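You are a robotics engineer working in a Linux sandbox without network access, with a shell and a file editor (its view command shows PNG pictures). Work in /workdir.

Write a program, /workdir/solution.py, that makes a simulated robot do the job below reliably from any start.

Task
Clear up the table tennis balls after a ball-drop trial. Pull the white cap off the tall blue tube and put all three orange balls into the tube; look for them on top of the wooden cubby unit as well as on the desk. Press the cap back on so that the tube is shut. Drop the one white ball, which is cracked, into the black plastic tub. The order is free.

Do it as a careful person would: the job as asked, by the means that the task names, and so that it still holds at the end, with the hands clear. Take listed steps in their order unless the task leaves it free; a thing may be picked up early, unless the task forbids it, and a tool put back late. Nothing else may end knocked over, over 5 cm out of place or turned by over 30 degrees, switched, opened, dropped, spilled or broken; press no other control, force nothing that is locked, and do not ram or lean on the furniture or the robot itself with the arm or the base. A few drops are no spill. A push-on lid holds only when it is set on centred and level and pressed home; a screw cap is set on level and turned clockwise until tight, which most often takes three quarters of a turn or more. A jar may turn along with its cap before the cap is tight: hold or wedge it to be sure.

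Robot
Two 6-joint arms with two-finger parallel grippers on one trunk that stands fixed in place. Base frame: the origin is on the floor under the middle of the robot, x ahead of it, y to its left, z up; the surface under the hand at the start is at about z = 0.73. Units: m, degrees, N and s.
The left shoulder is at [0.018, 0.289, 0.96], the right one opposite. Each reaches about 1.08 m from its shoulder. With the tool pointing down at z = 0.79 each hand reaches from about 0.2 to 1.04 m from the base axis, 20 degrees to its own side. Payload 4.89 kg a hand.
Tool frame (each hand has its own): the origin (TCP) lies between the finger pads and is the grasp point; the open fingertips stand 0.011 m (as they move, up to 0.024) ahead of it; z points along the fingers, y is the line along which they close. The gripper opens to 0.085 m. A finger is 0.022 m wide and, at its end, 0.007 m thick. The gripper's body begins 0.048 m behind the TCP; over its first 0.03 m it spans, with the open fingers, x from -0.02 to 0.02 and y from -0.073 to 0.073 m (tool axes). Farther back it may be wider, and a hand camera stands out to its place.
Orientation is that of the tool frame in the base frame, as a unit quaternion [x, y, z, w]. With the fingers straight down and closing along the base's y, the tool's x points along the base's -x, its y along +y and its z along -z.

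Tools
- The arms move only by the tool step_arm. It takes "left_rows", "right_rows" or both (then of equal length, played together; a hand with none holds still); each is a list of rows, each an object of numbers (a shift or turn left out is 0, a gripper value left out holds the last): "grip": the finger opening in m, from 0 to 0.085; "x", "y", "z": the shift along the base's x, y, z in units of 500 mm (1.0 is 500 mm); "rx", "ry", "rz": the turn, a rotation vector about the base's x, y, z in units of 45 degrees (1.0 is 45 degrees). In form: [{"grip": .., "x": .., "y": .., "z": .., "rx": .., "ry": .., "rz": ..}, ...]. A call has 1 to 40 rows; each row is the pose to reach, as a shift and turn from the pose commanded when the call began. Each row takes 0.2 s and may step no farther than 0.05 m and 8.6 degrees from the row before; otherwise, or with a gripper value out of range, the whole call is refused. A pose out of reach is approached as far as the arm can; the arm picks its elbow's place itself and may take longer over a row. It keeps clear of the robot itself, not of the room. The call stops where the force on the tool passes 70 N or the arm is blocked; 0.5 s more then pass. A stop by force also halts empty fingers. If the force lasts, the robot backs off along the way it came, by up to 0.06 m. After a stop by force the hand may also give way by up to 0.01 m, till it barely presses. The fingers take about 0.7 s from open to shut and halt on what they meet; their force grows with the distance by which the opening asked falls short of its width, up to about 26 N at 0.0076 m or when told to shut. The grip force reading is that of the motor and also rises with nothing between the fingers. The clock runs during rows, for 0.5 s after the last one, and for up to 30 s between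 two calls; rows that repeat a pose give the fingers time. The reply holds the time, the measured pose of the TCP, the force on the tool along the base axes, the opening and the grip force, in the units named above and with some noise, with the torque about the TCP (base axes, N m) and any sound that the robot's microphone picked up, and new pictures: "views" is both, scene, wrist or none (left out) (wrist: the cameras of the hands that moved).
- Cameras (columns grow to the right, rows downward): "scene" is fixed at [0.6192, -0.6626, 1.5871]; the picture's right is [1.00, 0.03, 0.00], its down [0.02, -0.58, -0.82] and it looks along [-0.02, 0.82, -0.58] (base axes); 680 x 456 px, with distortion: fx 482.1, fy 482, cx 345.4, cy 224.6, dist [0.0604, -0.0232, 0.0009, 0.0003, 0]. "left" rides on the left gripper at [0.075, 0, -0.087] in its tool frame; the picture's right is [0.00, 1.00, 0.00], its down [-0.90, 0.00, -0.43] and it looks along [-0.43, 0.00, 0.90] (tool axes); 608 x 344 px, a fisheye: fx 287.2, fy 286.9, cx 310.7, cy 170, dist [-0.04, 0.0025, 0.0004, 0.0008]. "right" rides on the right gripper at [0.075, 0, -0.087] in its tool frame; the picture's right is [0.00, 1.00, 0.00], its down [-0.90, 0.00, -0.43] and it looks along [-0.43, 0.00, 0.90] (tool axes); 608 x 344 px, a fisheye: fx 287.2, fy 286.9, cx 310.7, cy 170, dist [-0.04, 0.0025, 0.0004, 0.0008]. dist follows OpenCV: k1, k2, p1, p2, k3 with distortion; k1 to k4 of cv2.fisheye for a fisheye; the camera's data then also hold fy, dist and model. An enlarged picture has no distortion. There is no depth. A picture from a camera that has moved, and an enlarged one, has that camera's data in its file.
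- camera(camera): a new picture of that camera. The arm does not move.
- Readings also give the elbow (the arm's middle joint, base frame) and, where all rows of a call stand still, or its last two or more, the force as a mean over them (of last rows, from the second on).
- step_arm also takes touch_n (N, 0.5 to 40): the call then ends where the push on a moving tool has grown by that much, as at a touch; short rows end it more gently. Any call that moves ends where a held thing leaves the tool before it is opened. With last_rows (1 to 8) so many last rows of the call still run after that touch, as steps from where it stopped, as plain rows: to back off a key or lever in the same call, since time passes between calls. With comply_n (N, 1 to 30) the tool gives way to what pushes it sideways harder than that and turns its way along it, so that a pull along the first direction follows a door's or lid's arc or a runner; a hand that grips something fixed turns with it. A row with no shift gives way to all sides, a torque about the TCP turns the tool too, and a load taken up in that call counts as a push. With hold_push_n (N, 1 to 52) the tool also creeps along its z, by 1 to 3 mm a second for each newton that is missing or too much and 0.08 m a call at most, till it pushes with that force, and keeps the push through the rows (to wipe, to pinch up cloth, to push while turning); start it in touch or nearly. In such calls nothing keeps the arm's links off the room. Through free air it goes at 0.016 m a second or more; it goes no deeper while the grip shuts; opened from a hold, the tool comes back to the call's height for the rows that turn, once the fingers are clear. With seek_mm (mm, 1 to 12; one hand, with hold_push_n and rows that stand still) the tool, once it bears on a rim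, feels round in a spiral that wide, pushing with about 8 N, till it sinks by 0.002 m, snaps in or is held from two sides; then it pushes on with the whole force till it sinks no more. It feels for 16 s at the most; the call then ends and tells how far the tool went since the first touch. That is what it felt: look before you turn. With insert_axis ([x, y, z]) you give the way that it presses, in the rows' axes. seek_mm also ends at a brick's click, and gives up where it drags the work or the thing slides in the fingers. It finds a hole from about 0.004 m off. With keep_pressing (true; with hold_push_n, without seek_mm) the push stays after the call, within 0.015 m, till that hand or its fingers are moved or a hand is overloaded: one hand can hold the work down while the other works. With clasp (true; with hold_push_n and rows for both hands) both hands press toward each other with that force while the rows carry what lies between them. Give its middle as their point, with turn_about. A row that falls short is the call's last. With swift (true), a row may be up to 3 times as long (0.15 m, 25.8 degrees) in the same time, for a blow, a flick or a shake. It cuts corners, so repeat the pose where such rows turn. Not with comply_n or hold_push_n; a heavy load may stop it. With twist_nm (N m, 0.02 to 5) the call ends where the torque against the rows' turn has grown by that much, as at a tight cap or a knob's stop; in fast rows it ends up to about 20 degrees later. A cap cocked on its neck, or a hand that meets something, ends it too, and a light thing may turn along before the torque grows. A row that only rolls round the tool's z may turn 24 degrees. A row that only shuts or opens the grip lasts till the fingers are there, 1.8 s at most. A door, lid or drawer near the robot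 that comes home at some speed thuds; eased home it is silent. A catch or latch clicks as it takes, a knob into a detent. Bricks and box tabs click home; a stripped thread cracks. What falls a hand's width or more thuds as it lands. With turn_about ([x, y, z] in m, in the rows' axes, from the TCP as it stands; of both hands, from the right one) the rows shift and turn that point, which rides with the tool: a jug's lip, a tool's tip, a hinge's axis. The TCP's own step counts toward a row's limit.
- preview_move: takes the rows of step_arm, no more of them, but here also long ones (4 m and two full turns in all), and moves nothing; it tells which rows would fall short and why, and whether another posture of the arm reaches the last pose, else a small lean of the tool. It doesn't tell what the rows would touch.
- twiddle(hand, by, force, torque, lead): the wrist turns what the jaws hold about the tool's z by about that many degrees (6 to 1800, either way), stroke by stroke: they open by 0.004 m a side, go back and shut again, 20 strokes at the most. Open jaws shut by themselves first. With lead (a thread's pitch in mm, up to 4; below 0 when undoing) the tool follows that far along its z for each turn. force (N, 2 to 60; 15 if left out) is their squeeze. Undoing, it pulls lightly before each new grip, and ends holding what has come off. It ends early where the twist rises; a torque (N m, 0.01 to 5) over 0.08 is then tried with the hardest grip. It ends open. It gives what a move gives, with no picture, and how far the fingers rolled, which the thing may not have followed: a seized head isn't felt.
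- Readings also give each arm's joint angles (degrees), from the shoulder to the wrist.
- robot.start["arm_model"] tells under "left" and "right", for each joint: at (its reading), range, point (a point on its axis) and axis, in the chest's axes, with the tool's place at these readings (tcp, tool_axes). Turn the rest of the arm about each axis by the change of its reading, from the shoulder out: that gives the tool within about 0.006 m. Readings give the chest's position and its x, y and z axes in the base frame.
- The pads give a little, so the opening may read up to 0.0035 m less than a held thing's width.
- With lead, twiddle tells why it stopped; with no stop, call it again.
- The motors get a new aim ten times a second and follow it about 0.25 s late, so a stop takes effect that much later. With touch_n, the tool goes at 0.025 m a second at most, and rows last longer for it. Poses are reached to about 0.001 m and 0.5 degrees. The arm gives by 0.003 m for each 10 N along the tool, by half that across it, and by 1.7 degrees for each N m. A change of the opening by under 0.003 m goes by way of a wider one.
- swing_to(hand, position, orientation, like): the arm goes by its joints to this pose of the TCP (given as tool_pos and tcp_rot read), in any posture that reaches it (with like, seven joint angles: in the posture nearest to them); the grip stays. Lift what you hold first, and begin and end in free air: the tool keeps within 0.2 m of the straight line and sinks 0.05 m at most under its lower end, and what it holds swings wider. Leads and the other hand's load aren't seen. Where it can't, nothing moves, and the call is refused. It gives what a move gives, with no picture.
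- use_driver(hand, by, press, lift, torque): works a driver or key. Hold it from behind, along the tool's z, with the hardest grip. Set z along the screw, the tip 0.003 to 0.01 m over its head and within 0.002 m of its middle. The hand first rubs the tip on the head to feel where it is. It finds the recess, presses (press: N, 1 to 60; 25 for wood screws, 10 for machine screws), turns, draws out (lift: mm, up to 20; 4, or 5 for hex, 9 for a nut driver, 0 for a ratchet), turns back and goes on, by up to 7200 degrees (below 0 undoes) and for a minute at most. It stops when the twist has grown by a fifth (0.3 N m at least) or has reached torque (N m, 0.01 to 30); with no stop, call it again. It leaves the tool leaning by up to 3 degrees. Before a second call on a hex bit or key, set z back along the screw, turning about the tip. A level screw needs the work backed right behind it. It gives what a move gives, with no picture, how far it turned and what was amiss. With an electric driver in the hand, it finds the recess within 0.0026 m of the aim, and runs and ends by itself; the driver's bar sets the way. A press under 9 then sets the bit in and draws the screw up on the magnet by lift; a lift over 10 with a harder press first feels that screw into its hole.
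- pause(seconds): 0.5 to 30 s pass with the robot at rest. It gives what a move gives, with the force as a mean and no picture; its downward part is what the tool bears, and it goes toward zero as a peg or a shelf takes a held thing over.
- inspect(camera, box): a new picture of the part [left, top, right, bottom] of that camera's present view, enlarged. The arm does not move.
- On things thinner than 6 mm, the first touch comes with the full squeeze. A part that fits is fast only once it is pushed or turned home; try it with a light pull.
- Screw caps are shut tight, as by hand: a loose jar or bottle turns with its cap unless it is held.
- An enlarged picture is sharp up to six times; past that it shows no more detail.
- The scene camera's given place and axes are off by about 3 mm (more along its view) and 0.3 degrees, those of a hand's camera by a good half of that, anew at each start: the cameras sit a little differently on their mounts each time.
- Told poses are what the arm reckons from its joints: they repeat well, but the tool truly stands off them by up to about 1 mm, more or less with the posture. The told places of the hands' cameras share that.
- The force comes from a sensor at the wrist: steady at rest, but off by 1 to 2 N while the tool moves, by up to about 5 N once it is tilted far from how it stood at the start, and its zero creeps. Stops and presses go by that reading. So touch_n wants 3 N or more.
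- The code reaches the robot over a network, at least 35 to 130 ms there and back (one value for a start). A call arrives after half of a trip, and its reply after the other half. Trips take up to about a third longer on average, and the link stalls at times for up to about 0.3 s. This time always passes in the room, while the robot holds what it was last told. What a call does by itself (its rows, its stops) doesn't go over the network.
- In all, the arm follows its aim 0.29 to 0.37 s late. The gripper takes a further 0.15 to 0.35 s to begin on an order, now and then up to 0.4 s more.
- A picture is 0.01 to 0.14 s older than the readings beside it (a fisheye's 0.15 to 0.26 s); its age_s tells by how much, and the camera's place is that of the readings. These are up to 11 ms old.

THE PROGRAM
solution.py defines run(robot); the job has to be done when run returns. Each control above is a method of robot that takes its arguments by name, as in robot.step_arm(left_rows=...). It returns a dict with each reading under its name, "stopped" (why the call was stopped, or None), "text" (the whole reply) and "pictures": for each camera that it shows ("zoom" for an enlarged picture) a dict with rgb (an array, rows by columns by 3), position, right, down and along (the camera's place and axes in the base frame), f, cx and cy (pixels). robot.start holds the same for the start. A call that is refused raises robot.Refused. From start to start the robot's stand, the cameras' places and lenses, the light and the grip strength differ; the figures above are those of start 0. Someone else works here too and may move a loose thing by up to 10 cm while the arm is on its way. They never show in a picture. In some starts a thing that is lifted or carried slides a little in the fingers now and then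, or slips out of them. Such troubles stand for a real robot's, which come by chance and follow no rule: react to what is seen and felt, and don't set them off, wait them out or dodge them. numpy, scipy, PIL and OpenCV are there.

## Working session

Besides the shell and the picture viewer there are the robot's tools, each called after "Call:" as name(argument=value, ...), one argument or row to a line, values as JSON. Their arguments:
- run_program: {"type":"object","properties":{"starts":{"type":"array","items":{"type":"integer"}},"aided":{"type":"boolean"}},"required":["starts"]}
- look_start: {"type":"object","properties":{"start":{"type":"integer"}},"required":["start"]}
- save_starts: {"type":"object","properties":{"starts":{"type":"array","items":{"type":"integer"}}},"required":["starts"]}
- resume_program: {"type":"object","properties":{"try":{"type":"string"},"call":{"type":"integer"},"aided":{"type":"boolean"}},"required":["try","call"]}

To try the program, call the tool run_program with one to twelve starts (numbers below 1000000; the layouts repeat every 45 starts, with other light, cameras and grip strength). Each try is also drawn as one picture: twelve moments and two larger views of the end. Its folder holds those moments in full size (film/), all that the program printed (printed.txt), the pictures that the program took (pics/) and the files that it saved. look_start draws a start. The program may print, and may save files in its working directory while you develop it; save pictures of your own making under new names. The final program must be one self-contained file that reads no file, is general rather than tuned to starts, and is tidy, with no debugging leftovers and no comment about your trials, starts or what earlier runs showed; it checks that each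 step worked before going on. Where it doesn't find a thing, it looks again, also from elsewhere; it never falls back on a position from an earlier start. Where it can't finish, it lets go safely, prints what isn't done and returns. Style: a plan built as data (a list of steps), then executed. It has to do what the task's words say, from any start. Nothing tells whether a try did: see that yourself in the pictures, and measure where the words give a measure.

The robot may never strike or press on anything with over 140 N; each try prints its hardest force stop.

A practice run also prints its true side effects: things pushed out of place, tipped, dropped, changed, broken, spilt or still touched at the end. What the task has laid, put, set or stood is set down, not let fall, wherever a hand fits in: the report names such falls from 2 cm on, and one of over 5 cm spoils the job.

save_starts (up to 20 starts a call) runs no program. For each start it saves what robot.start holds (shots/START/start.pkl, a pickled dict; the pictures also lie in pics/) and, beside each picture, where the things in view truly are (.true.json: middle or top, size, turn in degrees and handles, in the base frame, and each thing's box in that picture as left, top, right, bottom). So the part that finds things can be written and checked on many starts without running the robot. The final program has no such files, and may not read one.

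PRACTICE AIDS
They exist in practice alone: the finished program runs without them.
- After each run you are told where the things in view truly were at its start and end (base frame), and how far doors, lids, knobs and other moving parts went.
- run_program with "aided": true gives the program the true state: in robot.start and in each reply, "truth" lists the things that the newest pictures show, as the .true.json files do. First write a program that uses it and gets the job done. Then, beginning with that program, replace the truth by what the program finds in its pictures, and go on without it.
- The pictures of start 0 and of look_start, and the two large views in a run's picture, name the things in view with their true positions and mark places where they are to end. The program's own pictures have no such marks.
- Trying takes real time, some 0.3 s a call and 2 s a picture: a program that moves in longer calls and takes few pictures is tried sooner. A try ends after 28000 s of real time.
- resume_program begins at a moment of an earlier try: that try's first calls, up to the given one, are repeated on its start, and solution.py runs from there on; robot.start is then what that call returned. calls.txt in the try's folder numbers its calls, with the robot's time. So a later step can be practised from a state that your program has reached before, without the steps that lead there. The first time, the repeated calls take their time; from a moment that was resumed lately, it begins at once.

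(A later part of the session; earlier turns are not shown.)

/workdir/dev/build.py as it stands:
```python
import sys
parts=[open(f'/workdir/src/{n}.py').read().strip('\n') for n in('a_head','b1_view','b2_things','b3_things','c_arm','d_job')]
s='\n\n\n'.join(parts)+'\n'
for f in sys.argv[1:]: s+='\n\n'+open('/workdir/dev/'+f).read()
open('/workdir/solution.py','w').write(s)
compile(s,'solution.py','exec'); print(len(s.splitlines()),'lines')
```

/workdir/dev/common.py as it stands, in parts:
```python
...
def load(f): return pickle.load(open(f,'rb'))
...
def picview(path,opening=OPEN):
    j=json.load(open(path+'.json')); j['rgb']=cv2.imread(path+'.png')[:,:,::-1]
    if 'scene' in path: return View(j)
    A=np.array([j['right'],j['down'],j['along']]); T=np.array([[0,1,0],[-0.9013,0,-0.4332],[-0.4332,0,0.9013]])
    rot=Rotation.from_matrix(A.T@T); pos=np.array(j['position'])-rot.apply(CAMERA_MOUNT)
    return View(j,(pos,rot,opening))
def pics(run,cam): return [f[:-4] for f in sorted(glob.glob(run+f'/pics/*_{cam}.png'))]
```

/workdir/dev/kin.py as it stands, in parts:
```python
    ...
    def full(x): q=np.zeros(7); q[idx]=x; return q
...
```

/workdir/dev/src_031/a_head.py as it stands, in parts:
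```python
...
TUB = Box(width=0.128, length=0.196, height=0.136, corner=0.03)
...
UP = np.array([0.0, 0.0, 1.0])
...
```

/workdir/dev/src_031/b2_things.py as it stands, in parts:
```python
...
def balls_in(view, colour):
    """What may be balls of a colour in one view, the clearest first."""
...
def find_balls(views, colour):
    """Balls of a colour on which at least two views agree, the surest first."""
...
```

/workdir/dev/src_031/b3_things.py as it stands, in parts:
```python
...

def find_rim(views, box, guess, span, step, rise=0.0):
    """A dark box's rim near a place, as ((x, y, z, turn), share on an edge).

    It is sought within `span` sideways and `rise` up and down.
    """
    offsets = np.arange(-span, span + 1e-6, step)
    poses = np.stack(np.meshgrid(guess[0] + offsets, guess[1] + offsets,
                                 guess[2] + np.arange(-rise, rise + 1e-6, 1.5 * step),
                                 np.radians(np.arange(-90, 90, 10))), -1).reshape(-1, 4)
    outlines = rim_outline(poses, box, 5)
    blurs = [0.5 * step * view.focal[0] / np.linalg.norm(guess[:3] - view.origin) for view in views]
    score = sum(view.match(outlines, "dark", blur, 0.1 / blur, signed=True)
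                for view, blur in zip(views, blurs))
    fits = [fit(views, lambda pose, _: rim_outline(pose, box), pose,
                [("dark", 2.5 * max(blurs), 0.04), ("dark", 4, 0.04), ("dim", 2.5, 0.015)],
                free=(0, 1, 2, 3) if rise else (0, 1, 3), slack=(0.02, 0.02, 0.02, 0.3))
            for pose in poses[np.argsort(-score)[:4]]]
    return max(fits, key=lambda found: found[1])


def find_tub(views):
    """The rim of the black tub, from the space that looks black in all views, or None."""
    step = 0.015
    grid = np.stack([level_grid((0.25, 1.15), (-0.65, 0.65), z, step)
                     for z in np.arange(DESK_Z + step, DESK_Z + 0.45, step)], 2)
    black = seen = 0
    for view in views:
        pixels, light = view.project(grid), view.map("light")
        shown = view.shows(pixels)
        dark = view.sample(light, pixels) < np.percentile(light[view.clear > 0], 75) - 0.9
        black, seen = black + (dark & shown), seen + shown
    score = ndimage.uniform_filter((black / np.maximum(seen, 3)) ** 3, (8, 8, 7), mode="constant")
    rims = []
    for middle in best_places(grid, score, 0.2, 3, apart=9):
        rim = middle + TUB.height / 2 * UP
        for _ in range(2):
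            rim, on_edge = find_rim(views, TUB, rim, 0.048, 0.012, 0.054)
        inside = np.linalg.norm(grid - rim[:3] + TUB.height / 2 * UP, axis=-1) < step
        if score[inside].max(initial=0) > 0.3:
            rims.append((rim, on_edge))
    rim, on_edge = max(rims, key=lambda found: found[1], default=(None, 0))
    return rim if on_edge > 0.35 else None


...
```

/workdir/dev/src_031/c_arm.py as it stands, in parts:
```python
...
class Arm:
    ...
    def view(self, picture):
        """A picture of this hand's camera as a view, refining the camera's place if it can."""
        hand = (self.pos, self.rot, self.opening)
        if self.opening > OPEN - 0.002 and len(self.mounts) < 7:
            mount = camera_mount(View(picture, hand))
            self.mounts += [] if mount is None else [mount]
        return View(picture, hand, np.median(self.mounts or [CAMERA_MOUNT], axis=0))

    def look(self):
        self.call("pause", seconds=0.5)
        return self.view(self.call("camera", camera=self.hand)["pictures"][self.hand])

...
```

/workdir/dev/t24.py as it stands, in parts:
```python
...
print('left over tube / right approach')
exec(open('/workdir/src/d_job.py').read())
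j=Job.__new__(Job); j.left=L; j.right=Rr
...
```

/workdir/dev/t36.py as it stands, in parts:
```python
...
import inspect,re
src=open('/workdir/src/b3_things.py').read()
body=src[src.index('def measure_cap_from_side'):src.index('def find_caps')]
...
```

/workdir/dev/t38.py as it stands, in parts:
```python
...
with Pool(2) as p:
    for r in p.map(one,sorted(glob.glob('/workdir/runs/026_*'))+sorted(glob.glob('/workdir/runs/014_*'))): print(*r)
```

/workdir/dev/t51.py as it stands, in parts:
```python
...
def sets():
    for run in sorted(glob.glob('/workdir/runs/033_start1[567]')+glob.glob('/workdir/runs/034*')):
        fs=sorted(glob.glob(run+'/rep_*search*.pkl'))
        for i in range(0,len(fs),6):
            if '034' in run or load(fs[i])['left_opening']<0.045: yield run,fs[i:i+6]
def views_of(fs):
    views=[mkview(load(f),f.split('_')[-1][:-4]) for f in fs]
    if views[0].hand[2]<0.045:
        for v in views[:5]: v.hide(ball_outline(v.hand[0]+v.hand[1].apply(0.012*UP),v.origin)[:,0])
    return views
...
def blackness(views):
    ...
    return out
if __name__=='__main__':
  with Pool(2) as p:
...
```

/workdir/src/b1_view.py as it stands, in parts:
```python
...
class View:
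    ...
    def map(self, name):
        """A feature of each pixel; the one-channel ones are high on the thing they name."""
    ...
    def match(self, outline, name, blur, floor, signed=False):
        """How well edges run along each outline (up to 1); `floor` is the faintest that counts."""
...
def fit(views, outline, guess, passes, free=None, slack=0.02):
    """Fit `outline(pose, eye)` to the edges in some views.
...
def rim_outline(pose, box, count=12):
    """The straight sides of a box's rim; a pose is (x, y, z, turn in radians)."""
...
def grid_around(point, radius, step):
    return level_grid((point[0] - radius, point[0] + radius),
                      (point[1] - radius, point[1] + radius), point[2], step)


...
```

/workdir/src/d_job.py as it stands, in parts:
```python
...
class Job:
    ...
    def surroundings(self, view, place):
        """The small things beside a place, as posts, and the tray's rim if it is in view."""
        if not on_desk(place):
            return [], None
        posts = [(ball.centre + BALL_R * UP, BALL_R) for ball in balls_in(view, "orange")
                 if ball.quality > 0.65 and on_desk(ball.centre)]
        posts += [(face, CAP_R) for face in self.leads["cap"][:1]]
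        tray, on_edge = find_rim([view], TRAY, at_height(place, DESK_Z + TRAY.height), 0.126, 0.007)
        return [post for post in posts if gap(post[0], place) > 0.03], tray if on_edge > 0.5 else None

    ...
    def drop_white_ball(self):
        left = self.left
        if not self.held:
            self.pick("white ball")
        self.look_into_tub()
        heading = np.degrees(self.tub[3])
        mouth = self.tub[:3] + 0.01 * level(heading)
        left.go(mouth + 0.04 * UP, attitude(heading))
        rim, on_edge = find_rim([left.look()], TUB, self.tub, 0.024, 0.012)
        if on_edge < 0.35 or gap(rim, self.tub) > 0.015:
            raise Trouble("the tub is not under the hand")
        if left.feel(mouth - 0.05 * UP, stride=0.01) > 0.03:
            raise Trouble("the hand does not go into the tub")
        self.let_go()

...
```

```bash
cd /workdir; cat > dev/t52.py <<'EOF'
_n=__name__; __name__='x'
exec(open('/workdir/dev/t51.py').read()); __name__=_n
def fit_rim(views, box, places, step, free, tries=4):
    turns = np.radians(np.arange(-90, 90, 10))
    poses = np.c_[np.repeat(places, len(turns), axis=0), np.tile(turns, len(places))]
    outlines = rim_outline(poses, box, 5)
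    blurs = [0.5 * step * view.focal[0] / np.linalg.norm(np.median(places, axis=0) - view.origin) for view in views]
    score = sum(view.match(outlines, "dark", blur, 0.1 / blur, signed=True) for view, blur in zip(views, blurs))
    fits = [fit(views, lambda pose, _: rim_outline(pose, box), pose,
                [("dark", 2.5 * max(blurs), 0.04), ("dark", 4, 0.04), ("dim", 2.5, 0.015)],
                free=free, slack=(0.02, 0.02, 0.02, 0.3))
            for pose in poses[np.argsort(-score)[:tries]]]
    return fits,np.sort(-score)[:tries]
def allsets():
    yield from sets()
    for run in sorted(glob.glob('/workdir/runs/026_*')+glob.glob('/workdir/runs/014_*')+glob.glob('/workdir/runs/03[12]_*')): yield run,None
def getviews(run,fs):
    if fs: return views_of(fs)
    L=pics(run,'left'); return [picview(pics(run,'scene')[0]),picview(pics(run,'right')[0])]+[picview(p) for p in L[:4]]
T=np.array([(0.867,0.212,1.022),(0.817,0.262,1.022),(0.817,0.212,1.022)])
def one(c):
    run,fs=c; views=getviews(run,fs); t0=time.time(); grid,score=blackness(views)
    places=grid[score>0.35]+TUB.height/2*UP
    fits,sc=fit_rim(views,TUB,places,0.015,(0,1,2,3),12)
    err=lambda f: np.linalg.norm(T-f[0][:3],axis=1).min()+abs(f[0][3])*0.1
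    best=max(fits,key=lambda f:f[1]); wrong=[f[1] for f in fits if err(f)>0.03]
    return '%-18s n%5d %.1fs err %.3f on %.2f first right %s n right %d wrong max %.2f'%(run.split('/')[-1],len(places),time.time()-t0,err(best),best[1],[err(f)<0.03 for f in fits].index(True) if any(err(f)<0.03 for f in fits) else None,12-len(wrong),max(wrong,default=0))
if __name__=='__main__':
  with Pool(2) as p:
    for r in p.imap(one,list(allsets())): print(r,flush=True)
EOF
python3 dev/t52.py
```

```text
033_start15        n 4548 3.5s err 0.006 on 0.64 first right 0 n right 12 wrong max 0.00
033_start15        n 4436 3.6s err 0.005 on 0.63 first right 0 n right 12 wrong max 0.00
033_start15        n 4141 3.1s err 0.006 on 0.61 first right 0 n right 12 wrong max 0.00
033_start15        n 4141 3.2s err 0.021 on 0.63 first right 0 n right 12 wrong max 0.00
033_start15        n 4141 3.2s err 0.018 on 0.61 first right 0 n right 12 wrong max 0.00
033_start15        n 3835 3.0s err 0.006 on 0.59 first right 0 n right 12 wrong max 0.00
033_start16        n 3280 2.6s err 0.005 on 0.68 first right 0 n right 12 wrong max 0.00
033_start17        n 3875 3.0s err 0.007 on 0.67 first right 0 n right 12 wrong max 0.00
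034_start0         n 4184 3.2s err 0.009 on 0.62 first right 0 n right 12 wrong max 0.00
034_start0         n 4211 3.2s err 0.008 on 0.61 first right 0 n right 12 wrong max 0.00
034_start1         n  954 0.9s err 0.009 on 0.50 first right 0 n right 12 wrong max 0.00
034_start1         n 3085 2.4s err 0.009 on 0.59 first right 0 n right 12 wrong max 0.00
034_start2         n 2305 1.9s err 0.009 on 0.69 first right 0 n right 12 wrong max 0.00
034_start2         n 2960 2.3s err 0.005 on 0.57 first right 0 n right 12 wrong max 0.00
034_start24        n 4190 3.2s err 0.015 on 0.67 first right 0 n right 12 wrong max 0.00
034_start24        n 4964 3.7s err 0.006 on 0.65 first right 0 n right 12 wrong max 0.00
034_start27        n 2770 2.1s err 0.019 on 0.67 first right 0 n right 12 wrong max 0.00
034_start27        n 4541 3.3s err 0.005 on 0.67 first right 0 n right 12 wrong max 0.00
034_start3         n 3125 2.4s err 0.014 on 0.65 first right 0 n right 12 wrong max 0.00
034_start3         n 4054 3.0s err 0.004 on 0.64 first right 0 n right 12 wrong max 0.00
034_start33        n 5125 3.9s err 0.011 on 0.61 first right 0 n right 12 wrong max 0.00
034_start33        n 5161 3.9s err 0.009 on 0.55 first right 0 n right 12 wrong max 0.00
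034_start4         n 5198 4.0s err 0.020 on 0.68 first right 0 n right 12 wrong max 0.00
034_start4         n 6200 5.0s err 0.019 on 0.59 first right 0 n right 12 wrong max 0.00
034_start44        n 1854 1.7s err 0.006 on 0.59 first right 0 n right 12 wrong max 0.00
034_start44        n 2837 2.2s err 0.005 on 0.60 first right 0 n right 12 wrong max 0.00
034_start6         n 3684 2.7s err 0.008 on 0.58 first right 0 n right 12 wrong max 0.00
034_start6         n 4490 3.3s err 0.007 on 0.60 first right 0 n right 12 wrong max 0.00
034_start6651      n 4600 3.4s err 0.016 on 0.59 first right 0 n right 12 wrong max 0.00
034_start6651      n 4562 3.5s err 0.005 on 0.59 first right 0 n right 8 wrong max 0.39
034_start8         n 2155 1.7s err 0.006 on 0.67 first right 0 n right 12 wrong max 0.00
034_start8         n 2933 2.2s err 0.004 on 0.67 first right 0 n right 12 wrong max 0.00
014_start1001      n 3753 2.7s err 0.007 on 0.70 first right 0 n right 12 wrong max 0.00
014_start20502     n 4281 3.0s err 0.005 on 0.63 first right 0 n right 11 wrong max 0.40
014_start333333    n 3912 2.6s err 0.014 on 0.67 first right 0 n right 12 wrong max 0.00
014_start38        n 3345 2.3s err 0.004 on 0.73 first right 0 n right 12 wrong max 0.00
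014_start39        n 3617 2.5s err 0.009 on 0.75 first right 0 n right 12 wrong max 0.00
014_start40        n 4756 3.4s err 0.004 on 0.54 first right 0 n right 12 wrong max 0.00
014_start41        n 3266 2.3s err 0.007 on 0.59 first right 0 n right 12 wrong max 0.00
014_start42        n 3250 2.3s err 0.010 on 0.60 first right 0 n right 12 wrong max 0.00
014_start43        n 3418 2.4s err 0.004 on 0.68 first right 0 n right 12 wrong max 0.00
014_start44        n 2773 2.1s err 0.010 on 0.64 first right 0 n right 12 wrong max 0.00
014_start747474    n 4211 2.9s err 0.005 on 0.68 first right 0 n right 12 wrong max 0.00
014_start999001    n 3573 2.5s err 0.004 on 0.67 first right 0 n right 12 wrong max 0.00
026_start101055    n 4192 2.8s err 0.006 on 0.68 first right 0 n right 11 wrong max 0.55
026_start146       n 4231 2.9s err 0.006 on 0.74 first right 0 n right 12 wrong max 0.00
026_start211156    n 2951 2.2s err 0.005 on 0.76 first right 0 n right 12 wrong max 0.00
026_start247       n 4537 3.1s err 0.002 on 0.68 first right 0 n right 12 wrong max 0.00
026_start3348      n 4240 2.9s err 0.003 on 0.74 first right 0 n right 12 wrong max 0.00
026_start4449      n 3388 2.3s err 0.007 on 0.62 first right 0 n right 12 wrong max 0.00
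026_start45        n 4018 2.7s err 0.017 on 0.61 first right 0 n right 12 wrong max 0.00
026_start55550     n 4594 3.1s err 0.007 on 0.61 first right 0 n right 12 wrong max 0.00
026_start6651      n 4412 2.9s err 0.006 on 0.70 first right 0 n right 12 wrong max 0.00
026_start77752     n 4135 2.9s err 0.007 on 0.73 first right 0 n right 12 wrong max 0.00
026_start8853      n 5126 3.5s err 0.010 on 0.67 first right 0 n right 10 wrong max 0.43
026_start99954     n 2709 1.9s err 0.004 on 0.68 first right 0 n right 12 wrong max 0.00
031_start12345     n 3647 2.5s err 0.004 on 0.70 first right 0 n right 12 wrong max 0.00
031_start156789    n 3235 2.4s err 0.004 on 0.75 first right 0 n right 12 wrong max 0.00
031_start23456     n 3792 2.6s err 0.008 on 0.69 first right 0 n right 11 wrong max 0.33
031_start267890    n 2648 1.8s err 0.004 on 0.63 first right 0 n right 12 wrong max 0.00
031_start34567     n 3079 2.2s err 0.007 on 0.66 first right 0 n right 12 wrong max 0.00
031_start378901    n 2894 2.1s err 0.009 on 0.65 first right 0 n right 12 wrong max 0.00
031_start45678     n 4270 3.1s err 0.004 on 0.61 first right 0 n right 12 wrong max 0.00
031_start489012    n 4112 3.1s err 0.003 on 0.67 first right 0 n right 11 wrong max 0.47
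031_start500       n 4367 3.0s err 0.005 on 0.63 first right 0 n right 12 wrong max 0.00
031_start612       n 4103 2.9s err 0.011 on 0.65 first right 0 n right 12 wrong max 0.00
031_start7013      n 3593 2.5s err 0.009 on 0.68 first right 0 n right 12 wrong max 0.00
031_start8114      n 4668 3.2s err 0.006 on 0.72 first right 0 n right 12 wrong max 0.00
032_start141421    n 3817 2.7s err 0.005 on 0.74 first right 0 n right 12 wrong max 0.00
032_start173205    n 3357 2.3s err 0.005 on 0.74 first right 0 n right 9 wrong max 0.32
032_start2718      n 3521 2.4s err 0.008 on 0.55 first right 0 n right 12 wrong max 0.00
032_start31415     n 3857 2.6s err 0.008 on 0.67 first right 0 n right 11 wrong max 0.40
032_start57721     n 4193 2.8s err 0.006 on 0.62 first right 0 n right 12 wrong max 0.00
032_start602214    n 4129 2.8s err 0.008 on 0.70 first right 0 n right 12 wrong max 0.00
032_start66260     n 4352 3.0s err 0.007 on 0.70 first right 0 n right 12 wrong max 0.00
032_start707106    n 3197 2.2s err 0.013 on 0.60 first right 0 n right 12 wrong max 0.00
032_start77        n 3071 2.2s err 0.009 on 0.70 first right 0 n right 12 wrong max 0.00
032_start866025    n 3833 2.8s err 0.013 on 0.61 first right 0 n right 12 wrong max 0.00
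032_start930       n 3992 2.8s err 0.006 on 0.75 first right 0 n right 12 wrong max 0.00
032_start980665    n 3985 2.7s err 0.006 on 0.66 first right 0 n right 12 wrong max 0.00
```

```bash
cd /workdir; cp src/b3_things.py dev/b3_old.py; python3 - <<'EOF'
p='src/b3_things.py'; s=open(p).read()
a=s.index('def find_rim('); b=s.index('def find_tub(')
s=s[:a]+'''def match_rim(views, box, places, step, free):
    """A dark box's rim at one of some places `step` apart, as ((x, y, z, turn), share on an edge)."""
    poses = np.array([np.insert(places, 3, turn, axis=1) for turn in np.radians(np.arange(-90, 90, 10))])
    blurs = [0.5 * step * view.focal[0] / np.linalg.norm(np.median(places, axis=0) - view.origin)
             for view in views]
    score = np.ravel([sum(view.match(outlines, "dark", blur, 0.1 / blur, signed=True)
                          for view, blur in zip(views, blurs))
                      for outlines in (rim_outline(turned, box, 5) for turned in poses)])
    fits = [fit(views, lambda pose, _: rim_outline(pose, box), pose,
                [("dark", 2.5 * max(blurs), 0.04), ("dark", 4, 0.04), ("dim", 2.5, 0.015)],
                free=free, slack=(0.02, 0.02, 0.02, 0.3))
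            for pose in poses.reshape(-1, 4)[np.argsort(-score)[:4]]]
    return max(fits, key=lambda found: found[1])


def find_rim(view, box, near, span, step):
    """The best match to a dark box's rim at the height of a place and within `span` of it."""
    return match_rim([view], box, grid_around(near, span + 1e-6, step).reshape(-1, 3), step, free=(0, 1, 3))


'''+s[b:]
a=s.index('    rims = []\n'); b=s.index('    return rim if on_edge > 0.35 else None')
s=s[:a]+'''    middles = grid[score > max(0.3, np.percentile(score, 97))]
    if not len(middles):
        return None
    rim, on_edge = match_rim(views, TUB, middles + TUB.height / 2 * UP, step, free=(0, 1, 2, 3))
'''+s[b:]
open(p,'w').write(s)
p='src/d_job.py'; s=open(p).read()
s=s.replace('find_rim([view], ','find_rim(view, ').replace('find_rim([left.look()], ','find_rim(left.look(), ')
open(p,'w').write(s)
EOF
grep -n "find_rim" src/*.py; sed -n '/^def find_tub(/,/^def measure/p' src/b3_things.py
cat > dev/t53.py <<'EOF'
_n=__name__; __name__='x'
exec(open('/workdir/dev/t52.py').read()); __name__=_n
OLD=dict(globals()); exec(open('/workdir/dev/b3_old.py').read(),OLD)
def one(c):
    run,fs=c; views=getviews(run,fs); out=[]
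    for f in (OLD['find_tub'],find_tub):
        r=f(views); out.append(np.full(4,9.) if r is None else np.r_[r[:3]-T[np.linalg.norm(T-r[:3],axis=1).argmin()],r[3]])
    return out
if __name__=='__main__':
  with Pool(2) as p: R=np.array(p.map(one,list(allsets())))
  for k,n in enumerate(('old','new')):
    ok=np.abs(R[:,k]).max(1)<0.2; print(n,ok.sum(),len(ok),'min',R[ok,k].min(0),'max',R[ok,k].max(0),'sd',R[ok,k].std(0))
EOF
python3 dev/t53.py
```

```text
src/b3_things.py:51:def find_rim(view, box, near, span, step):
src/d_job.py:162:        tray, on_edge = find_rim(view, TRAY, at_height(place, DESK_Z + TRAY.height), 0.126, 0.007)
src/d_job.py:297:            rim, on_edge = find_rim(view, TUB, guess, 0.12, 0.012)
src/d_job.py:311:        rim, on_edge = find_rim(left.look(), TUB, self.tub, 0.024, 0.012)
def find_tub(views):
    """The rim of the black tub, from the space that looks black in all views, or None."""
    step = 0.015
    grid = np.stack([level_grid((0.25, 1.15), (-0.65, 0.65), z, step)
                     for z in np.arange(DESK_Z + step, DESK_Z + 0.45, step)], 2)
    black = seen = 0
    for view in views:
        pixels, light = view.project(grid), view.map("light")
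        shown = view.shows(pixels)
        dark = view.sample(light, pixels) < np.percentile(light[view.clear > 0], 75) - 0.9
        black, seen = black + (dark & shown), seen + shown
    score = ndimage.uniform_filter((black / np.maximum(seen, 3)) ** 3, (8, 8, 7), mode="constant")
    middles = grid[score > max(0.3, np.percentile(score, 97))]
    if not len(middles):
        return None
    rim, on_edge = match_rim(views, TUB, middles + TUB.height / 2 * UP, step, free=(0, 1, 2, 3))
    return rim if on_edge > 0.35 else None


def measure_cap_from_side(view, expected):
```

```bash
cd /workdir; sed -i "s/^if __name__=='__main__':/__name__='__main__'\nif True:/" dev/t53.py; sed -i "s/^exec(open('\/workdir\/dev\/t52.py').read()); __name__=_n/exec(open('\/workdir\/dev\/t52.py').read()); __name__='__main__'/" dev/t53.py; python3 dev/t53.py
```

```text
old 79 80 min [-0.004 -0.001 -0.011 -0.032] max [0.019 0.006 0.009 0.053] sd [0.005 0.002 0.003 0.011]
new 80 80 min [-0.005 -0.001 -0.006 -0.022] max [0.02  0.006 0.008 0.023] sd [0.005 0.002 0.003 0.008]
```

```bash
cd /workdir; python3 dev/build.py; awk 'length>112' solution.py; cp solution.py dev/solution_035.py; rm -rf dev/src_035; cp -r src dev/src_035; diff dev/solution_031.py solution.py
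```

```text
1525 lines
127a128,131
>     def hide(self, points):
>         """Leave out the part of the picture that a body with these corners covers."""
>         cv2.fillConvexPoly(self.clear, cv2.convexHull(self.project(points).round().astype(np.int32)), 0)
> 
138,139c142
<                 hull = cv2.convexHull(self.project(pos + rot.apply(part)).round().astype(np.int32))
<                 cv2.fillConvexPoly(self.clear, hull, 0)
---
>                 self.hide(pos + rot.apply(part))
596,608c599,606
< def find_rim(views, box, guess, span, step, rise=0.0):
<     """A dark box's rim near a place, as ((x, y, z, turn), share on an edge).
< 
<     It is sought within `span` sideways and `rise` up and down.
<     """
<     offsets = np.arange(-span, span + 1e-6, step)
<     poses = np.stack(np.meshgrid(guess[0] + offsets, guess[1] + offsets,
<                                  guess[2] + np.arange(-rise, rise + 1e-6, 1.5 * step),
<                                  np.radians(np.arange(-90, 90, 10))), -1).reshape(-1, 4)
<     outlines = rim_outline(poses, box, 5)
<     blurs = [0.5 * step * view.focal[0] / np.linalg.norm(guess[:3] - view.origin) for view in views]
<     score = sum(view.match(outlines, "dark", blur, 0.1 / blur, signed=True)
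<                 for view, blur in zip(views, blurs))
---
> def match_rim(views, box, places, step, free):
>     """A dark box's rim at one of some places `step` apart, as ((x, y, z, turn), share on an edge)."""
>     poses = np.array([np.insert(places, 3, turn, axis=1) for turn in np.radians(np.arange(-90, 90, 10))])
>     blurs = [0.5 * step * view.focal[0] / np.linalg.norm(np.median(places, axis=0) - view.origin)
>              for view in views]
>     score = np.ravel([sum(view.match(outlines, "dark", blur, 0.1 / blur, signed=True)
>                           for view, blur in zip(views, blurs))
>                       for outlines in (rim_outline(turned, box, 5) for turned in poses)])
611,612c609,610
<                 free=(0, 1, 2, 3) if rise else (0, 1, 3), slack=(0.02, 0.02, 0.02, 0.3))
<             for pose in poses[np.argsort(-score)[:4]]]
---
>                 free=free, slack=(0.02, 0.02, 0.02, 0.3))
>             for pose in poses.reshape(-1, 4)[np.argsort(-score)[:4]]]
615a614,618
> def find_rim(view, box, near, span, step):
>     """The best match to a dark box's rim at the height of a place and within `span` of it."""
>     return match_rim([view], box, grid_around(near, span + 1e-6, step).reshape(-1, 3), step, free=(0, 1, 3))
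> 
> 
628,636c631,634
<     rims = []
<     for middle in best_places(grid, score, 0.2, 3, apart=9):
<         rim = middle + TUB.height / 2 * UP
<         for _ in range(2):
<             rim, on_edge = find_rim(views, TUB, rim, 0.048, 0.012, 0.054)
<         inside = np.linalg.norm(grid - rim[:3] + TUB.height / 2 * UP, axis=-1) < step
<         if score[inside].max(initial=0) > 0.3:
<             rims.append((rim, on_edge))
<     rim, on_edge = max(rims, key=lambda found: found[1], default=(None, 0))
---
>     middles = grid[score > max(0.3, np.percentile(score, 97))]
>     if not len(middles):
>         return None
>     rim, on_edge = match_rim(views, TUB, middles + TUB.height / 2 * UP, step, free=(0, 1, 2, 3))
1040a1039,1042
>             if self.held:       # leave out the ball between the fingers
>                 for view in views:
>                     pos, rot, _ = view.hand
>                     view.hide(ball_outline(pos + rot.apply(BALL_GRASP.short * UP), view.origin)[:, 0])
1102c1104
<         tray, on_edge = find_rim([view], TRAY, at_height(place, DESK_Z + TRAY.height), 0.126, 0.007)
---
>         tray, on_edge = find_rim(view, TRAY, at_height(place, DESK_Z + TRAY.height), 0.126, 0.007)
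1237c1239
<             rim, on_edge = find_rim([view], TUB, guess, 0.12, 0.012)
---
>             rim, on_edge = find_rim(view, TUB, guess, 0.12, 0.012)
1251c1253
<         rim, on_edge = find_rim([left.look()], TUB, self.tub, 0.024, 0.012)
---
>         rim, on_edge = find_rim(left.look(), TUB, self.tub, 0.024, 0.012)
```

Call:
run_program(
  starts=[88,1234,4321,9876,13579,24680,86420,97531,112358,246810,654321,918273],
)

```text
start 88: the program ran to its end; ended at 256 s after 163 calls; force stops 0; side effects: none; picture: runs/035_start88/film.png
truly, at the start (base frame, m): ball tube middle [0.5, -0.12, 0.797], turned 180.0 degrees; table tennis ball middle [0.942, 0.13, 1.046], turned 44.0 degrees; table tennis ball middle [0.57, 0.085, 0.754], turned -15.0 degrees; table tennis ball middle [0.585, 0.02, 0.754], turned 179.0 degrees; cracked ball middle [0.646, 0.003, 0.751], turned -83.0 degrees; plastic tub middle [0.817, 0.212, 0.956], turned 180.0 degrees
truly, at the end (base frame, m): ball tube middle [0.501, -0.12, 0.797], turned -180.0 degrees; plastic tub middle [0.817, 0.212, 0.956], turned 180.0 degrees; ball tube cap middle [0.501, -0.12, 0.868], turned 180.0 degrees; usb stick middle [0.586, -0.125, 0.734], turned -110.0 degrees; gamepad plug middle [0.673, -0.361, 0.742], turned 13.0 degrees; ball tray middle [0.61, 0.07, 0.746], turned -180.0 degrees; wooden riser middle [0.817, 0.212, 0.809], turned 180.0 degrees
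truly, parts that move: space bar slides from 0 (shut) to 1 (open) mm: -0 at the start, -0 to -0 on the way, -0 at the end
The job is done.

start 1234: the program ran to its end; ended at 244 s after 166 calls; force stops 0; side effects: none; picture: runs/035_start1234/film.png
truly, at the start (base frame, m): ball tube middle [0.5, -0.07, 0.797], turned -180.0 degrees; table tennis ball middle [0.942, 0.18, 1.046], turned 44.0 degrees; table tennis ball middle [0.57, 0.135, 0.754], turned -15.0 degrees; table tennis ball middle [0.585, 0.07, 0.754], turned 179.0 degrees; cracked ball middle [0.646, 0.053, 0.751], turned -83.0 degrees; plastic tub middle [0.817, 0.262, 0.956], turned -180.0 degrees
truly, at the end (base frame, m): ball tube middle [0.5, -0.07, 0.797], turned -180.0 degrees; plastic tub middle [0.817, 0.262, 0.956], turned 180.0 degrees; ball tube cap middle [0.5, -0.07, 0.868], turned -180.0 degrees; usb stick middle [0.586, -0.075, 0.734], turned -110.0 degrees; gamepad plug middle [0.673, -0.311, 0.742], turned 13.0 degrees; ball tray middle [0.61, 0.12, 0.746], turned 180.0 degrees; wooden riser middle [0.817, 0.262, 0.809], turned 180.0 degrees
truly, parts that move: glue gun trigger slides from 0 (shut) to 7 (open) mm: -0 at the start, -0 to -0 on the way, -0 at the end; glue gun power button slides from 0 (shut) to 2 (open) mm: -0 at the start, -0 to -0 on the way, -0 at the end; space bar slides from 0 (shut) to 1 (open) mm: -0 at the start, -0 to -0 on the way, -0 at the end
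The job is done.

start 4321: the program ran to its end; ended at 260 s after 163 calls; force stops 0; side effects: none; picture: runs/035_start4321/film.png
truly, at the start (base frame, m): ball tube middle [0.5, -0.07, 0.797], turned 180.0 degrees; table tennis ball middle [0.942, 0.18, 1.046], turned 44.0 degrees; table tennis ball middle [0.57, 0.135, 0.754], turned -15.0 degrees; table tennis ball middle [0.585, 0.07, 0.754], turned 179.0 degrees; cracked ball middle [0.646, 0.053, 0.751], turned -83.0 degrees; plastic tub middle [0.817, 0.262, 0.956], turned 180.0 degrees; ball tube cap middle [0.5, -0.07, 0.868], turned 180.0 degrees
truly, at the end (base frame, m): ball tube middle [0.501, -0.07, 0.797], turned 180.0 degrees; plastic tub middle [0.817, 0.262, 0.956], turned 180.0 degrees; ball tube cap middle [0.501, -0.07, 0.868], turned 180.0 degrees; usb stick middle [0.586, -0.075, 0.734], turned -110.0 degrees; gamepad plug middle [0.673, -0.311, 0.742], turned 13.0 degrees; ball tray middle [0.61, 0.119, 0.746], turned 180.0 degrees; wooden riser middle [0.817, 0.262, 0.809], turned 180.0 degrees
truly, parts that move: glue gun power button slides from 0 (shut) to 2 (open) mm: -0 at the start, -0 to -0 on the way, -0 at the end; space bar slides from 0 (shut) to 1 (open) mm: -0 at the start, -0 to -0 on the way, -0 at the end
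The job is done.

start 9876: the program ran to its end; ended at 240 s after 163 calls; force stops 0; side effects: none; picture: runs/035_start9876/film.png
truly, at the start (base frame, m): ball tube middle [0.55, -0.12, 0.797], turned -180.0 degrees; table tennis ball middle [0.992, 0.13, 1.046], turned 44.0 degrees; table tennis ball middle [0.62, 0.085, 0.754], turned -15.0 degrees; table tennis ball middle [0.635, 0.02, 0.754], turned 179.0 degrees; cracked ball middle [0.696, 0.003, 0.751], turned -83.0 degrees; plastic tub middle [0.867, 0.212, 0.956], turned -180.0 degrees
truly, at the end (base frame, m): ball tube middle [0.551, -0.12, 0.797], turned -180.0 degrees; cracked ball middle [0.874, 0.213, 0.908], turned -29.0 degrees; plastic tub middle [0.867, 0.212, 0.956], turned -180.0 degrees; ball tube cap middle [0.551, -0.12, 0.868], turned -179.0 degrees; usb stick middle [0.636, -0.125, 0.734], turned -110.0 degrees; gamepad plug middle [0.723, -0.361, 0.742], turned 13.0 degrees; ball tray middle [0.66, 0.07, 0.746], turned -180.0 degrees
truly, parts that move: space bar slides from 0 (shut) to 1 (open) mm: -0 at the start, -0 to -0 on the way, -0 at the end
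The job is done.

start 13579: the program ran to its end; ended at 245 s after 163 calls; force stops 0; side effects: none; picture: runs/035_start13579/film.png
truly, at the start (base frame, m): ball tube middle [0.5, -0.12, 0.797], turned -180.0 degrees; table tennis ball middle [0.942, 0.13, 1.046], turned 44.0 degrees; table tennis ball middle [0.57, 0.085, 0.754], turned -15.0 degrees; table tennis ball middle [0.585, 0.02, 0.754], turned 179.0 degrees; cracked ball middle [0.646, 0.003, 0.751], turned -83.0 degrees; plastic tub middle [0.817, 0.212, 0.956], turned -180.0 degrees
truly, at the end (base frame, m): ball tube middle [0.5, -0.119, 0.797], turned -180.0 degrees; plastic tub middle [0.817, 0.212, 0.956], turned -180.0 degrees; ball tube cap middle [0.5, -0.119, 0.868], turned -180.0 degrees; usb stick middle [0.586, -0.125, 0.734], turned -110.0 degrees; gamepad plug middle [0.673, -0.361, 0.742], turned 13.0 degrees; ball tray middle [0.61, 0.07, 0.746], turned -180.0 degrees; wooden riser middle [0.817, 0.212, 0.809], turned -180.0 degrees
truly, parts that move: space bar slides from 0 (shut) to 1 (open) mm: -0 at the start, -0 to -0 on the way, -0 at the end
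The job is done.

start 24680: the program ran to its end; ended at 255 s after 163 calls; force stops 0; side effects: none; picture: runs/035_start24680/film.png
truly, at the start (base frame, m): ball tube middle [0.5, -0.12, 0.797], turned 180.0 degrees; table tennis ball middle [0.942, 0.13, 1.046], turned 44.0 degrees; table tennis ball middle [0.57, 0.085, 0.754], turned -15.0 degrees; table tennis ball middle [0.585, 0.02, 0.754], turned 179.0 degrees; cracked ball middle [0.646, 0.003, 0.751], turned -83.0 degrees; plastic tub middle [0.817, 0.212, 0.956], turned 180.0 degrees; ball tube cap middle [0.5, -0.12, 0.868], turned 180.0 degrees
truly, at the end (base frame, m): ball tube middle [0.5, -0.12, 0.797], turned -180.0 degrees; plastic tub middle [0.817, 0.212, 0.956], turned 180.0 degrees; ball tube cap middle [0.5, -0.12, 0.868], turned -180.0 degrees; usb stick middle [0.586, -0.125, 0.734], turned -110.0 degrees; gamepad plug middle [0.673, -0.361, 0.742], turned 13.0 degrees; ball tray middle [0.61, 0.07, 0.746], turned 180.0 degrees; wooden riser middle [0.817, 0.212, 0.809], turned 180.0 degrees
truly, parts that move: glue gun trigger slides from 0 (shut) to 7 (open) mm: -0 at the start, -0 to -0 on the way, -0 at the end; glue gun power button slides from 0 (shut) to 2 (open) mm: -0 at the start, -0 to -0 on the way, -0 at the end; space bar slides from 0 (shut) to 1 (open) mm: -0 at the start, -0 to -0 on the way, -0 at the end
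The job is done.

start 86420: the program ran to its end; ended at 255 s after 169 calls; force stops 0; side effects: none; picture: runs/035_start86420/film.png
truly, at the start (base frame, m): ball tube middle [0.5, -0.12, 0.797], turned -180.0 degrees; table tennis ball middle [0.942, 0.13, 1.046], turned 44.0 degrees; table tennis ball middle [0.57, 0.085, 0.754], turned -15.0 degrees; table tennis ball middle [0.585, 0.02, 0.754], turned 179.0 degrees; cracked ball middle [0.646, 0.003, 0.751], turned -83.0 degrees; plastic tub middle [0.817, 0.212, 0.956], turned -180.0 degrees; ball tube cap middle [0.5, -0.12, 0.868], turned -180.0 degrees
truly, at the end (base frame, m): ball tube middle [0.5, -0.12, 0.797], turned -180.0 degrees; cracked ball middle [0.822, 0.212, 0.908], turned -30.0 degrees; plastic tub middle [0.817, 0.212, 0.956], turned 180.0 degrees; ball tube cap middle [0.5, -0.12, 0.868], turned -174.0 degrees; usb stick middle [0.586, -0.125, 0.734], turned -110.0 degrees; gamepad plug middle [0.673, -0.361, 0.742], turned 13.0 degrees; ball tray middle [0.61, 0.07, 0.746], turned -180.0 degrees; wooden riser middle [0.817, 0.212, 0.809], turned 180.0 degrees
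truly, parts that move: space bar slides from 0 (shut) to 1 (open) mm: -0 at the start, -0 to -0 on the way, -0 at the end
The job is done.

start 97531: the program ran to its end; ended at 243 s after 167 calls; force stops 0; side effects: none; picture: runs/035_start97531/film.png
truly, at the start (base frame, m): ball tube middle [0.5, -0.07, 0.797], turned -180.0 degrees; table tennis ball middle [0.942, 0.18, 1.046], turned 44.0 degrees; table tennis ball middle [0.57, 0.135, 0.754], turned -15.0 degrees; table tennis ball middle [0.585, 0.07, 0.754], turned 179.0 degrees; cracked ball middle [0.646, 0.053, 0.751], turned -83.0 degrees; plastic tub middle [0.817, 0.262, 0.956], turned -180.0 degrees; ball tube cap middle [0.5, -0.07, 0.868], turned -180.0 degrees
truly, at the end (base frame, m): ball tube middle [0.5, -0.07, 0.797], turned 180.0 degrees; cracked ball middle [0.827, 0.263, 0.909], turned -21.0 degrees; plastic tub middle [0.817, 0.262, 0.956], turned -180.0 degrees; ball tube cap middle [0.5, -0.07, 0.868], turned 180.0 degrees; usb stick middle [0.586, -0.075, 0.734], turned -110.0 degrees; gamepad plug middle [0.673, -0.311, 0.742], turned 13.0 degrees; ball tray middle [0.61, 0.12, 0.746], turned -180.0 degrees; wooden riser middle [0.817, 0.262, 0.809], turned -180.0 degrees
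truly, parts that move: space bar slides from 0 (shut) to 1 (open) mm: -0 at the start, -0 to -0 on the way, -0 at the end
Trying to put the third orange ball into the tube: there is no room for the hand
The job is done.

start 112358: the program ran to its end; ended at 250 s after 163 calls; force stops 0; side effects: none; picture: runs/035_start112358/film.png
truly, at the start (base frame, m): ball tube middle [0.5, -0.12, 0.797], turned 180.0 degrees; table tennis ball middle [0.942, 0.13, 1.046], turned 44.0 degrees; table tennis ball middle [0.57, 0.085, 0.754], turned -15.0 degrees; table tennis ball middle [0.585, 0.02, 0.754], turned 179.0 degrees; cracked ball middle [0.646, 0.003, 0.751], turned -83.0 degrees; plastic tub middle [0.817, 0.212, 0.956], turned 180.0 degrees; ball tube cap middle [0.5, -0.12, 0.868], turned 180.0 degrees
truly, at the end (base frame, m): ball tube middle [0.501, -0.121, 0.797], turned 180.0 degrees; plastic tub middle [0.817, 0.212, 0.956], turned 180.0 degrees; ball tube cap middle [0.501, -0.121, 0.868], turned -179.0 degrees; usb stick middle [0.586, -0.125, 0.734], turned -110.0 degrees; gamepad plug middle [0.673, -0.361, 0.742], turned 13.0 degrees; ball tray middle [0.61, 0.07, 0.746], turned 180.0 degrees; wooden riser middle [0.817, 0.212, 0.809], turned 180.0 degrees
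truly, parts that move: glue gun trigger slides from 0 (shut) to 7 (open) mm: -0 at the start, -0 to -0 on the way, -0 at the end; glue gun power button slides from 0 (shut) to 2 (open) mm: -0 at the start, -0 to -0 on the way, -0 at the end; space bar slides from 0 (shut) to 1 (open) mm: -0 at the start, -0 to -0 on the way, -0 at the end
The job is done.

start 246810: the program ran to its end; ended at 237 s after 163 calls; force stops 0; side effects: none; picture: runs/035_start246810/film.png
truly, at the start (base frame, m): ball tube middle [0.5, -0.12, 0.797], turned -180.0 degrees; table tennis ball middle [0.942, 0.13, 1.046], turned 44.0 degrees; table tennis ball middle [0.57, 0.085, 0.754], turned -15.0 degrees; table tennis ball middle [0.585, 0.02, 0.754], turned 179.0 degrees; cracked ball middle [0.646, 0.003, 0.751], turned -83.0 degrees; plastic tub middle [0.817, 0.212, 0.956], turned -180.0 degrees; ball tube cap middle [0.5, -0.12, 0.868], turned -180.0 degrees
truly, at the end (base frame, m): ball tube middle [0.501, -0.12, 0.797], turned 180.0 degrees; plastic tub middle [0.817, 0.212, 0.956], turned -180.0 degrees; ball tube cap middle [0.501, -0.12, 0.868], turned 180.0 degrees; usb stick middle [0.586, -0.125, 0.734], turned -110.0 degrees; gamepad plug middle [0.673, -0.361, 0.742], turned 13.0 degrees; ball tray middle [0.61, 0.07, 0.746], turned 180.0 degrees; wooden riser middle [0.817, 0.212, 0.809], turned 180.0 degrees
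truly, parts that move: space bar slides from 0 (shut) to 1 (open) mm: -0 at the start, -0 to -0 on the way, -0 at the end
The job is done.

start 654321: the program ran to its end; ended at 247 s after 163 calls; force stops 0; side effects: none; picture: runs/035_start654321/film.png
truly, at the start (base frame, m): ball tube middle [0.55, -0.12, 0.797], turned 180.0 degrees; table tennis ball middle [0.992, 0.13, 1.046], turned 44.0 degrees; table tennis ball middle [0.62, 0.085, 0.754], turned -15.0 degrees; table tennis ball middle [0.635, 0.02, 0.754], turned 179.0 degrees; cracked ball middle [0.696, 0.003, 0.751], turned -83.0 degrees; plastic tub middle [0.867, 0.212, 0.956], turned 180.0 degrees; ball tube cap middle [0.55, -0.12, 0.868], turned 180.0 degrees
truly, at the end (base frame, m): ball tube middle [0.55, -0.12, 0.797], turned -180.0 degrees; plastic tub middle [0.867, 0.212, 0.956], turned 180.0 degrees; ball tube cap middle [0.55, -0.12, 0.868], turned -179.0 degrees; usb stick middle [0.636, -0.125, 0.734], turned -110.0 degrees; gamepad plug middle [0.723, -0.361, 0.742], turned 13.0 degrees; ball tray middle [0.66, 0.07, 0.746], turned 180.0 degrees
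truly, parts that move: glue gun trigger slides from 0 (shut) to 7 (open) mm: -0 at the start, -0 to -0 on the way, -0 at the end; space bar slides from 0 (shut) to 1 (open) mm: -0 at the start, -0 to -0 on the way, -0 at the end
The job is done.

start 918273: the program ran to its end; ended at 248 s after 163 calls; force stops 0; side effects: none; picture: runs/035_start918273/film.png
truly, at the start (base frame, m): ball tube middle [0.55, -0.12, 0.797], turned 180.0 degrees; table tennis ball middle [0.992, 0.13, 1.046], turned 44.0 degrees; table tennis ball middle [0.62, 0.085, 0.754], turned -15.0 degrees; table tennis ball middle [0.635, 0.02, 0.754], turned 179.0 degrees; cracked ball middle [0.696, 0.003, 0.751], turned -83.0 degrees; plastic tub middle [0.867, 0.212, 0.956], turned 180.0 degrees; ball tube cap middle [0.55, -0.12, 0.868], turned 180.0 degrees
truly, at the end (base frame, m): ball tube middle [0.55, -0.12, 0.797], turned 180.0 degrees; cracked ball middle [0.876, 0.215, 0.908], turned -33.0 degrees; plastic tub middle [0.867, 0.212, 0.956], turned 180.0 degrees; ball tube cap middle [0.55, -0.12, 0.868], turned -180.0 degrees; usb stick middle [0.636, -0.125, 0.734], turned -110.0 degrees; gamepad plug middle [0.723, -0.361, 0.742], turned 13.0 degrees; ball tray middle [0.66, 0.07, 0.746], turned 180.0 degrees
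truly, parts that move: space bar slides from 0 (shut) to 1 (open) mm: -0 at the start, -0 to -0 on the way, -0 at the end
The job is done.
```

```bash
cd /workdir; python3 dev/verify.py 'runs/035_*' dev/v035.png; cat > dev/t54.py <<'EOF'
exec(open('/workdir/dev/common.py').read())
np.set_printoptions(precision=3)
run='/workdir/runs/035_start97531'
L=pics(run,'left'); views=[picview(pics(run,'scene')[0]),picview(pics(run,'right')[0])]+[picview(p) for p in L[:4]]
for b in find_balls(views,'orange'): print(b.centre,round(b.quality,2))
for v in views: print([(b.centre,round(b.quality,2)) for b in balls_in(v,'orange')])
for p in L: print(p.split('/')[-1],np.array(json.load(open(p+'.json'))['position']))
EOF
python3 dev/t54.py; diff <(cut -d' ' -f4 runs/035_start88/calls.txt) <(cut -d' ' -f4 runs/035_start97531/calls.txt)
```

```text
[0.569 0.136 0.752] 4.93
[0.584 0.071 0.752] 4.93
[0.941 0.181 1.045] 2.21
[(array([0.583, 0.161, 0.793]), 1.0), (array([0.585, 0.073, 0.757]), 0.99), (array([0.941, 0.184, 1.049]), 0.82), (array([0.689, 0.148, 0.191]), 0.56)]
[(array([0.581, 0.063, 0.766]), 0.99), (array([0.572, 0.135, 0.751]), 0.99), (array([0.864, 0.439, 0.717]), 0.67), (array([0.879, 0.271, 0.582]), 0.51)]
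[(array([0.567, 0.136, 0.753]), 0.99), (array([0.581, 0.072, 0.756]), 0.99), (array([0.522, 0.291, 1.1  ]), 0.54), (array([ 0.759, -0.628,  1.036]), 0.53), (array([0.442, 0.25 , 1.211]), 0.5)]
[(array([0.583, 0.072, 0.754]), 0.99), (array([0.568, 0.137, 0.754]), 0.99), (array([ 0.742, -0.407,  1.044]), 0.63), (array([ 0.661, -0.221,  0.28 ]), 0.59), (array([ 0.656, -0.176,  0.443]), 0.55)]
[(array([0.937, 0.181, 1.047]), 0.94), (array([1.033, 1.013, 1.054]), 0.81), (array([1.054, 0.209, 0.952]), 0.78), (array([0.804, 0.587, 1.187]), 0.61), (array([1.022, 0.998, 1.027]), 0.54)]
[(array([0.582, 0.075, 0.757]), 0.99), (array([0.568, 0.139, 0.756]), 0.99), (array([ 0.68 , -0.574,  1.073]), 0.83), (array([0.969, 0.171, 1.034]), 0.8)]
000_left [0.274 0.169 1.387]
005_left [0.467 0.099 1.231]
008_left [0.574 0.118 1.348]
012_left [0.414 0.389 1.264]
017_left [0.583 0.091 1.06 ]
023_left [0.601 0.111 0.9  ]
032_left [0.726 0.266 1.201]
035_left [0.748 0.265 1.147]
041_left [0.719 0.264 1.201]
046_left [0.459 0.175 1.217]
062_left [ 0.446 -0.018  1.036]
076_left [0.359 0.135 1.057]
089_left [0.504 0.172 1.061]
095_left [0.498 0.159 0.903]
103_left [ 0.446 -0.019  1.017]
110_left [ 0.5   -0.07   1.017]
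113_left [0.522 0.11  1.062]
118_left [0.521 0.112 0.903]
126_left [ 0.447 -0.019  1.017]
133_left [ 0.501 -0.071  1.017]
137_left [ 0.5   -0.071  1.017]
141_left [0.828 0.16  1.34 ]
146_left [0.919 0.175 1.215]
154_left [ 0.447 -0.019  1.018]
160_left [ 0.499 -0.071  1.017]
167_left [0.359 0.159 1.059]
172_left [0.358 0.16  0.9  ]
110a111,114
> pause
> step_arm
> pause
> camera
```

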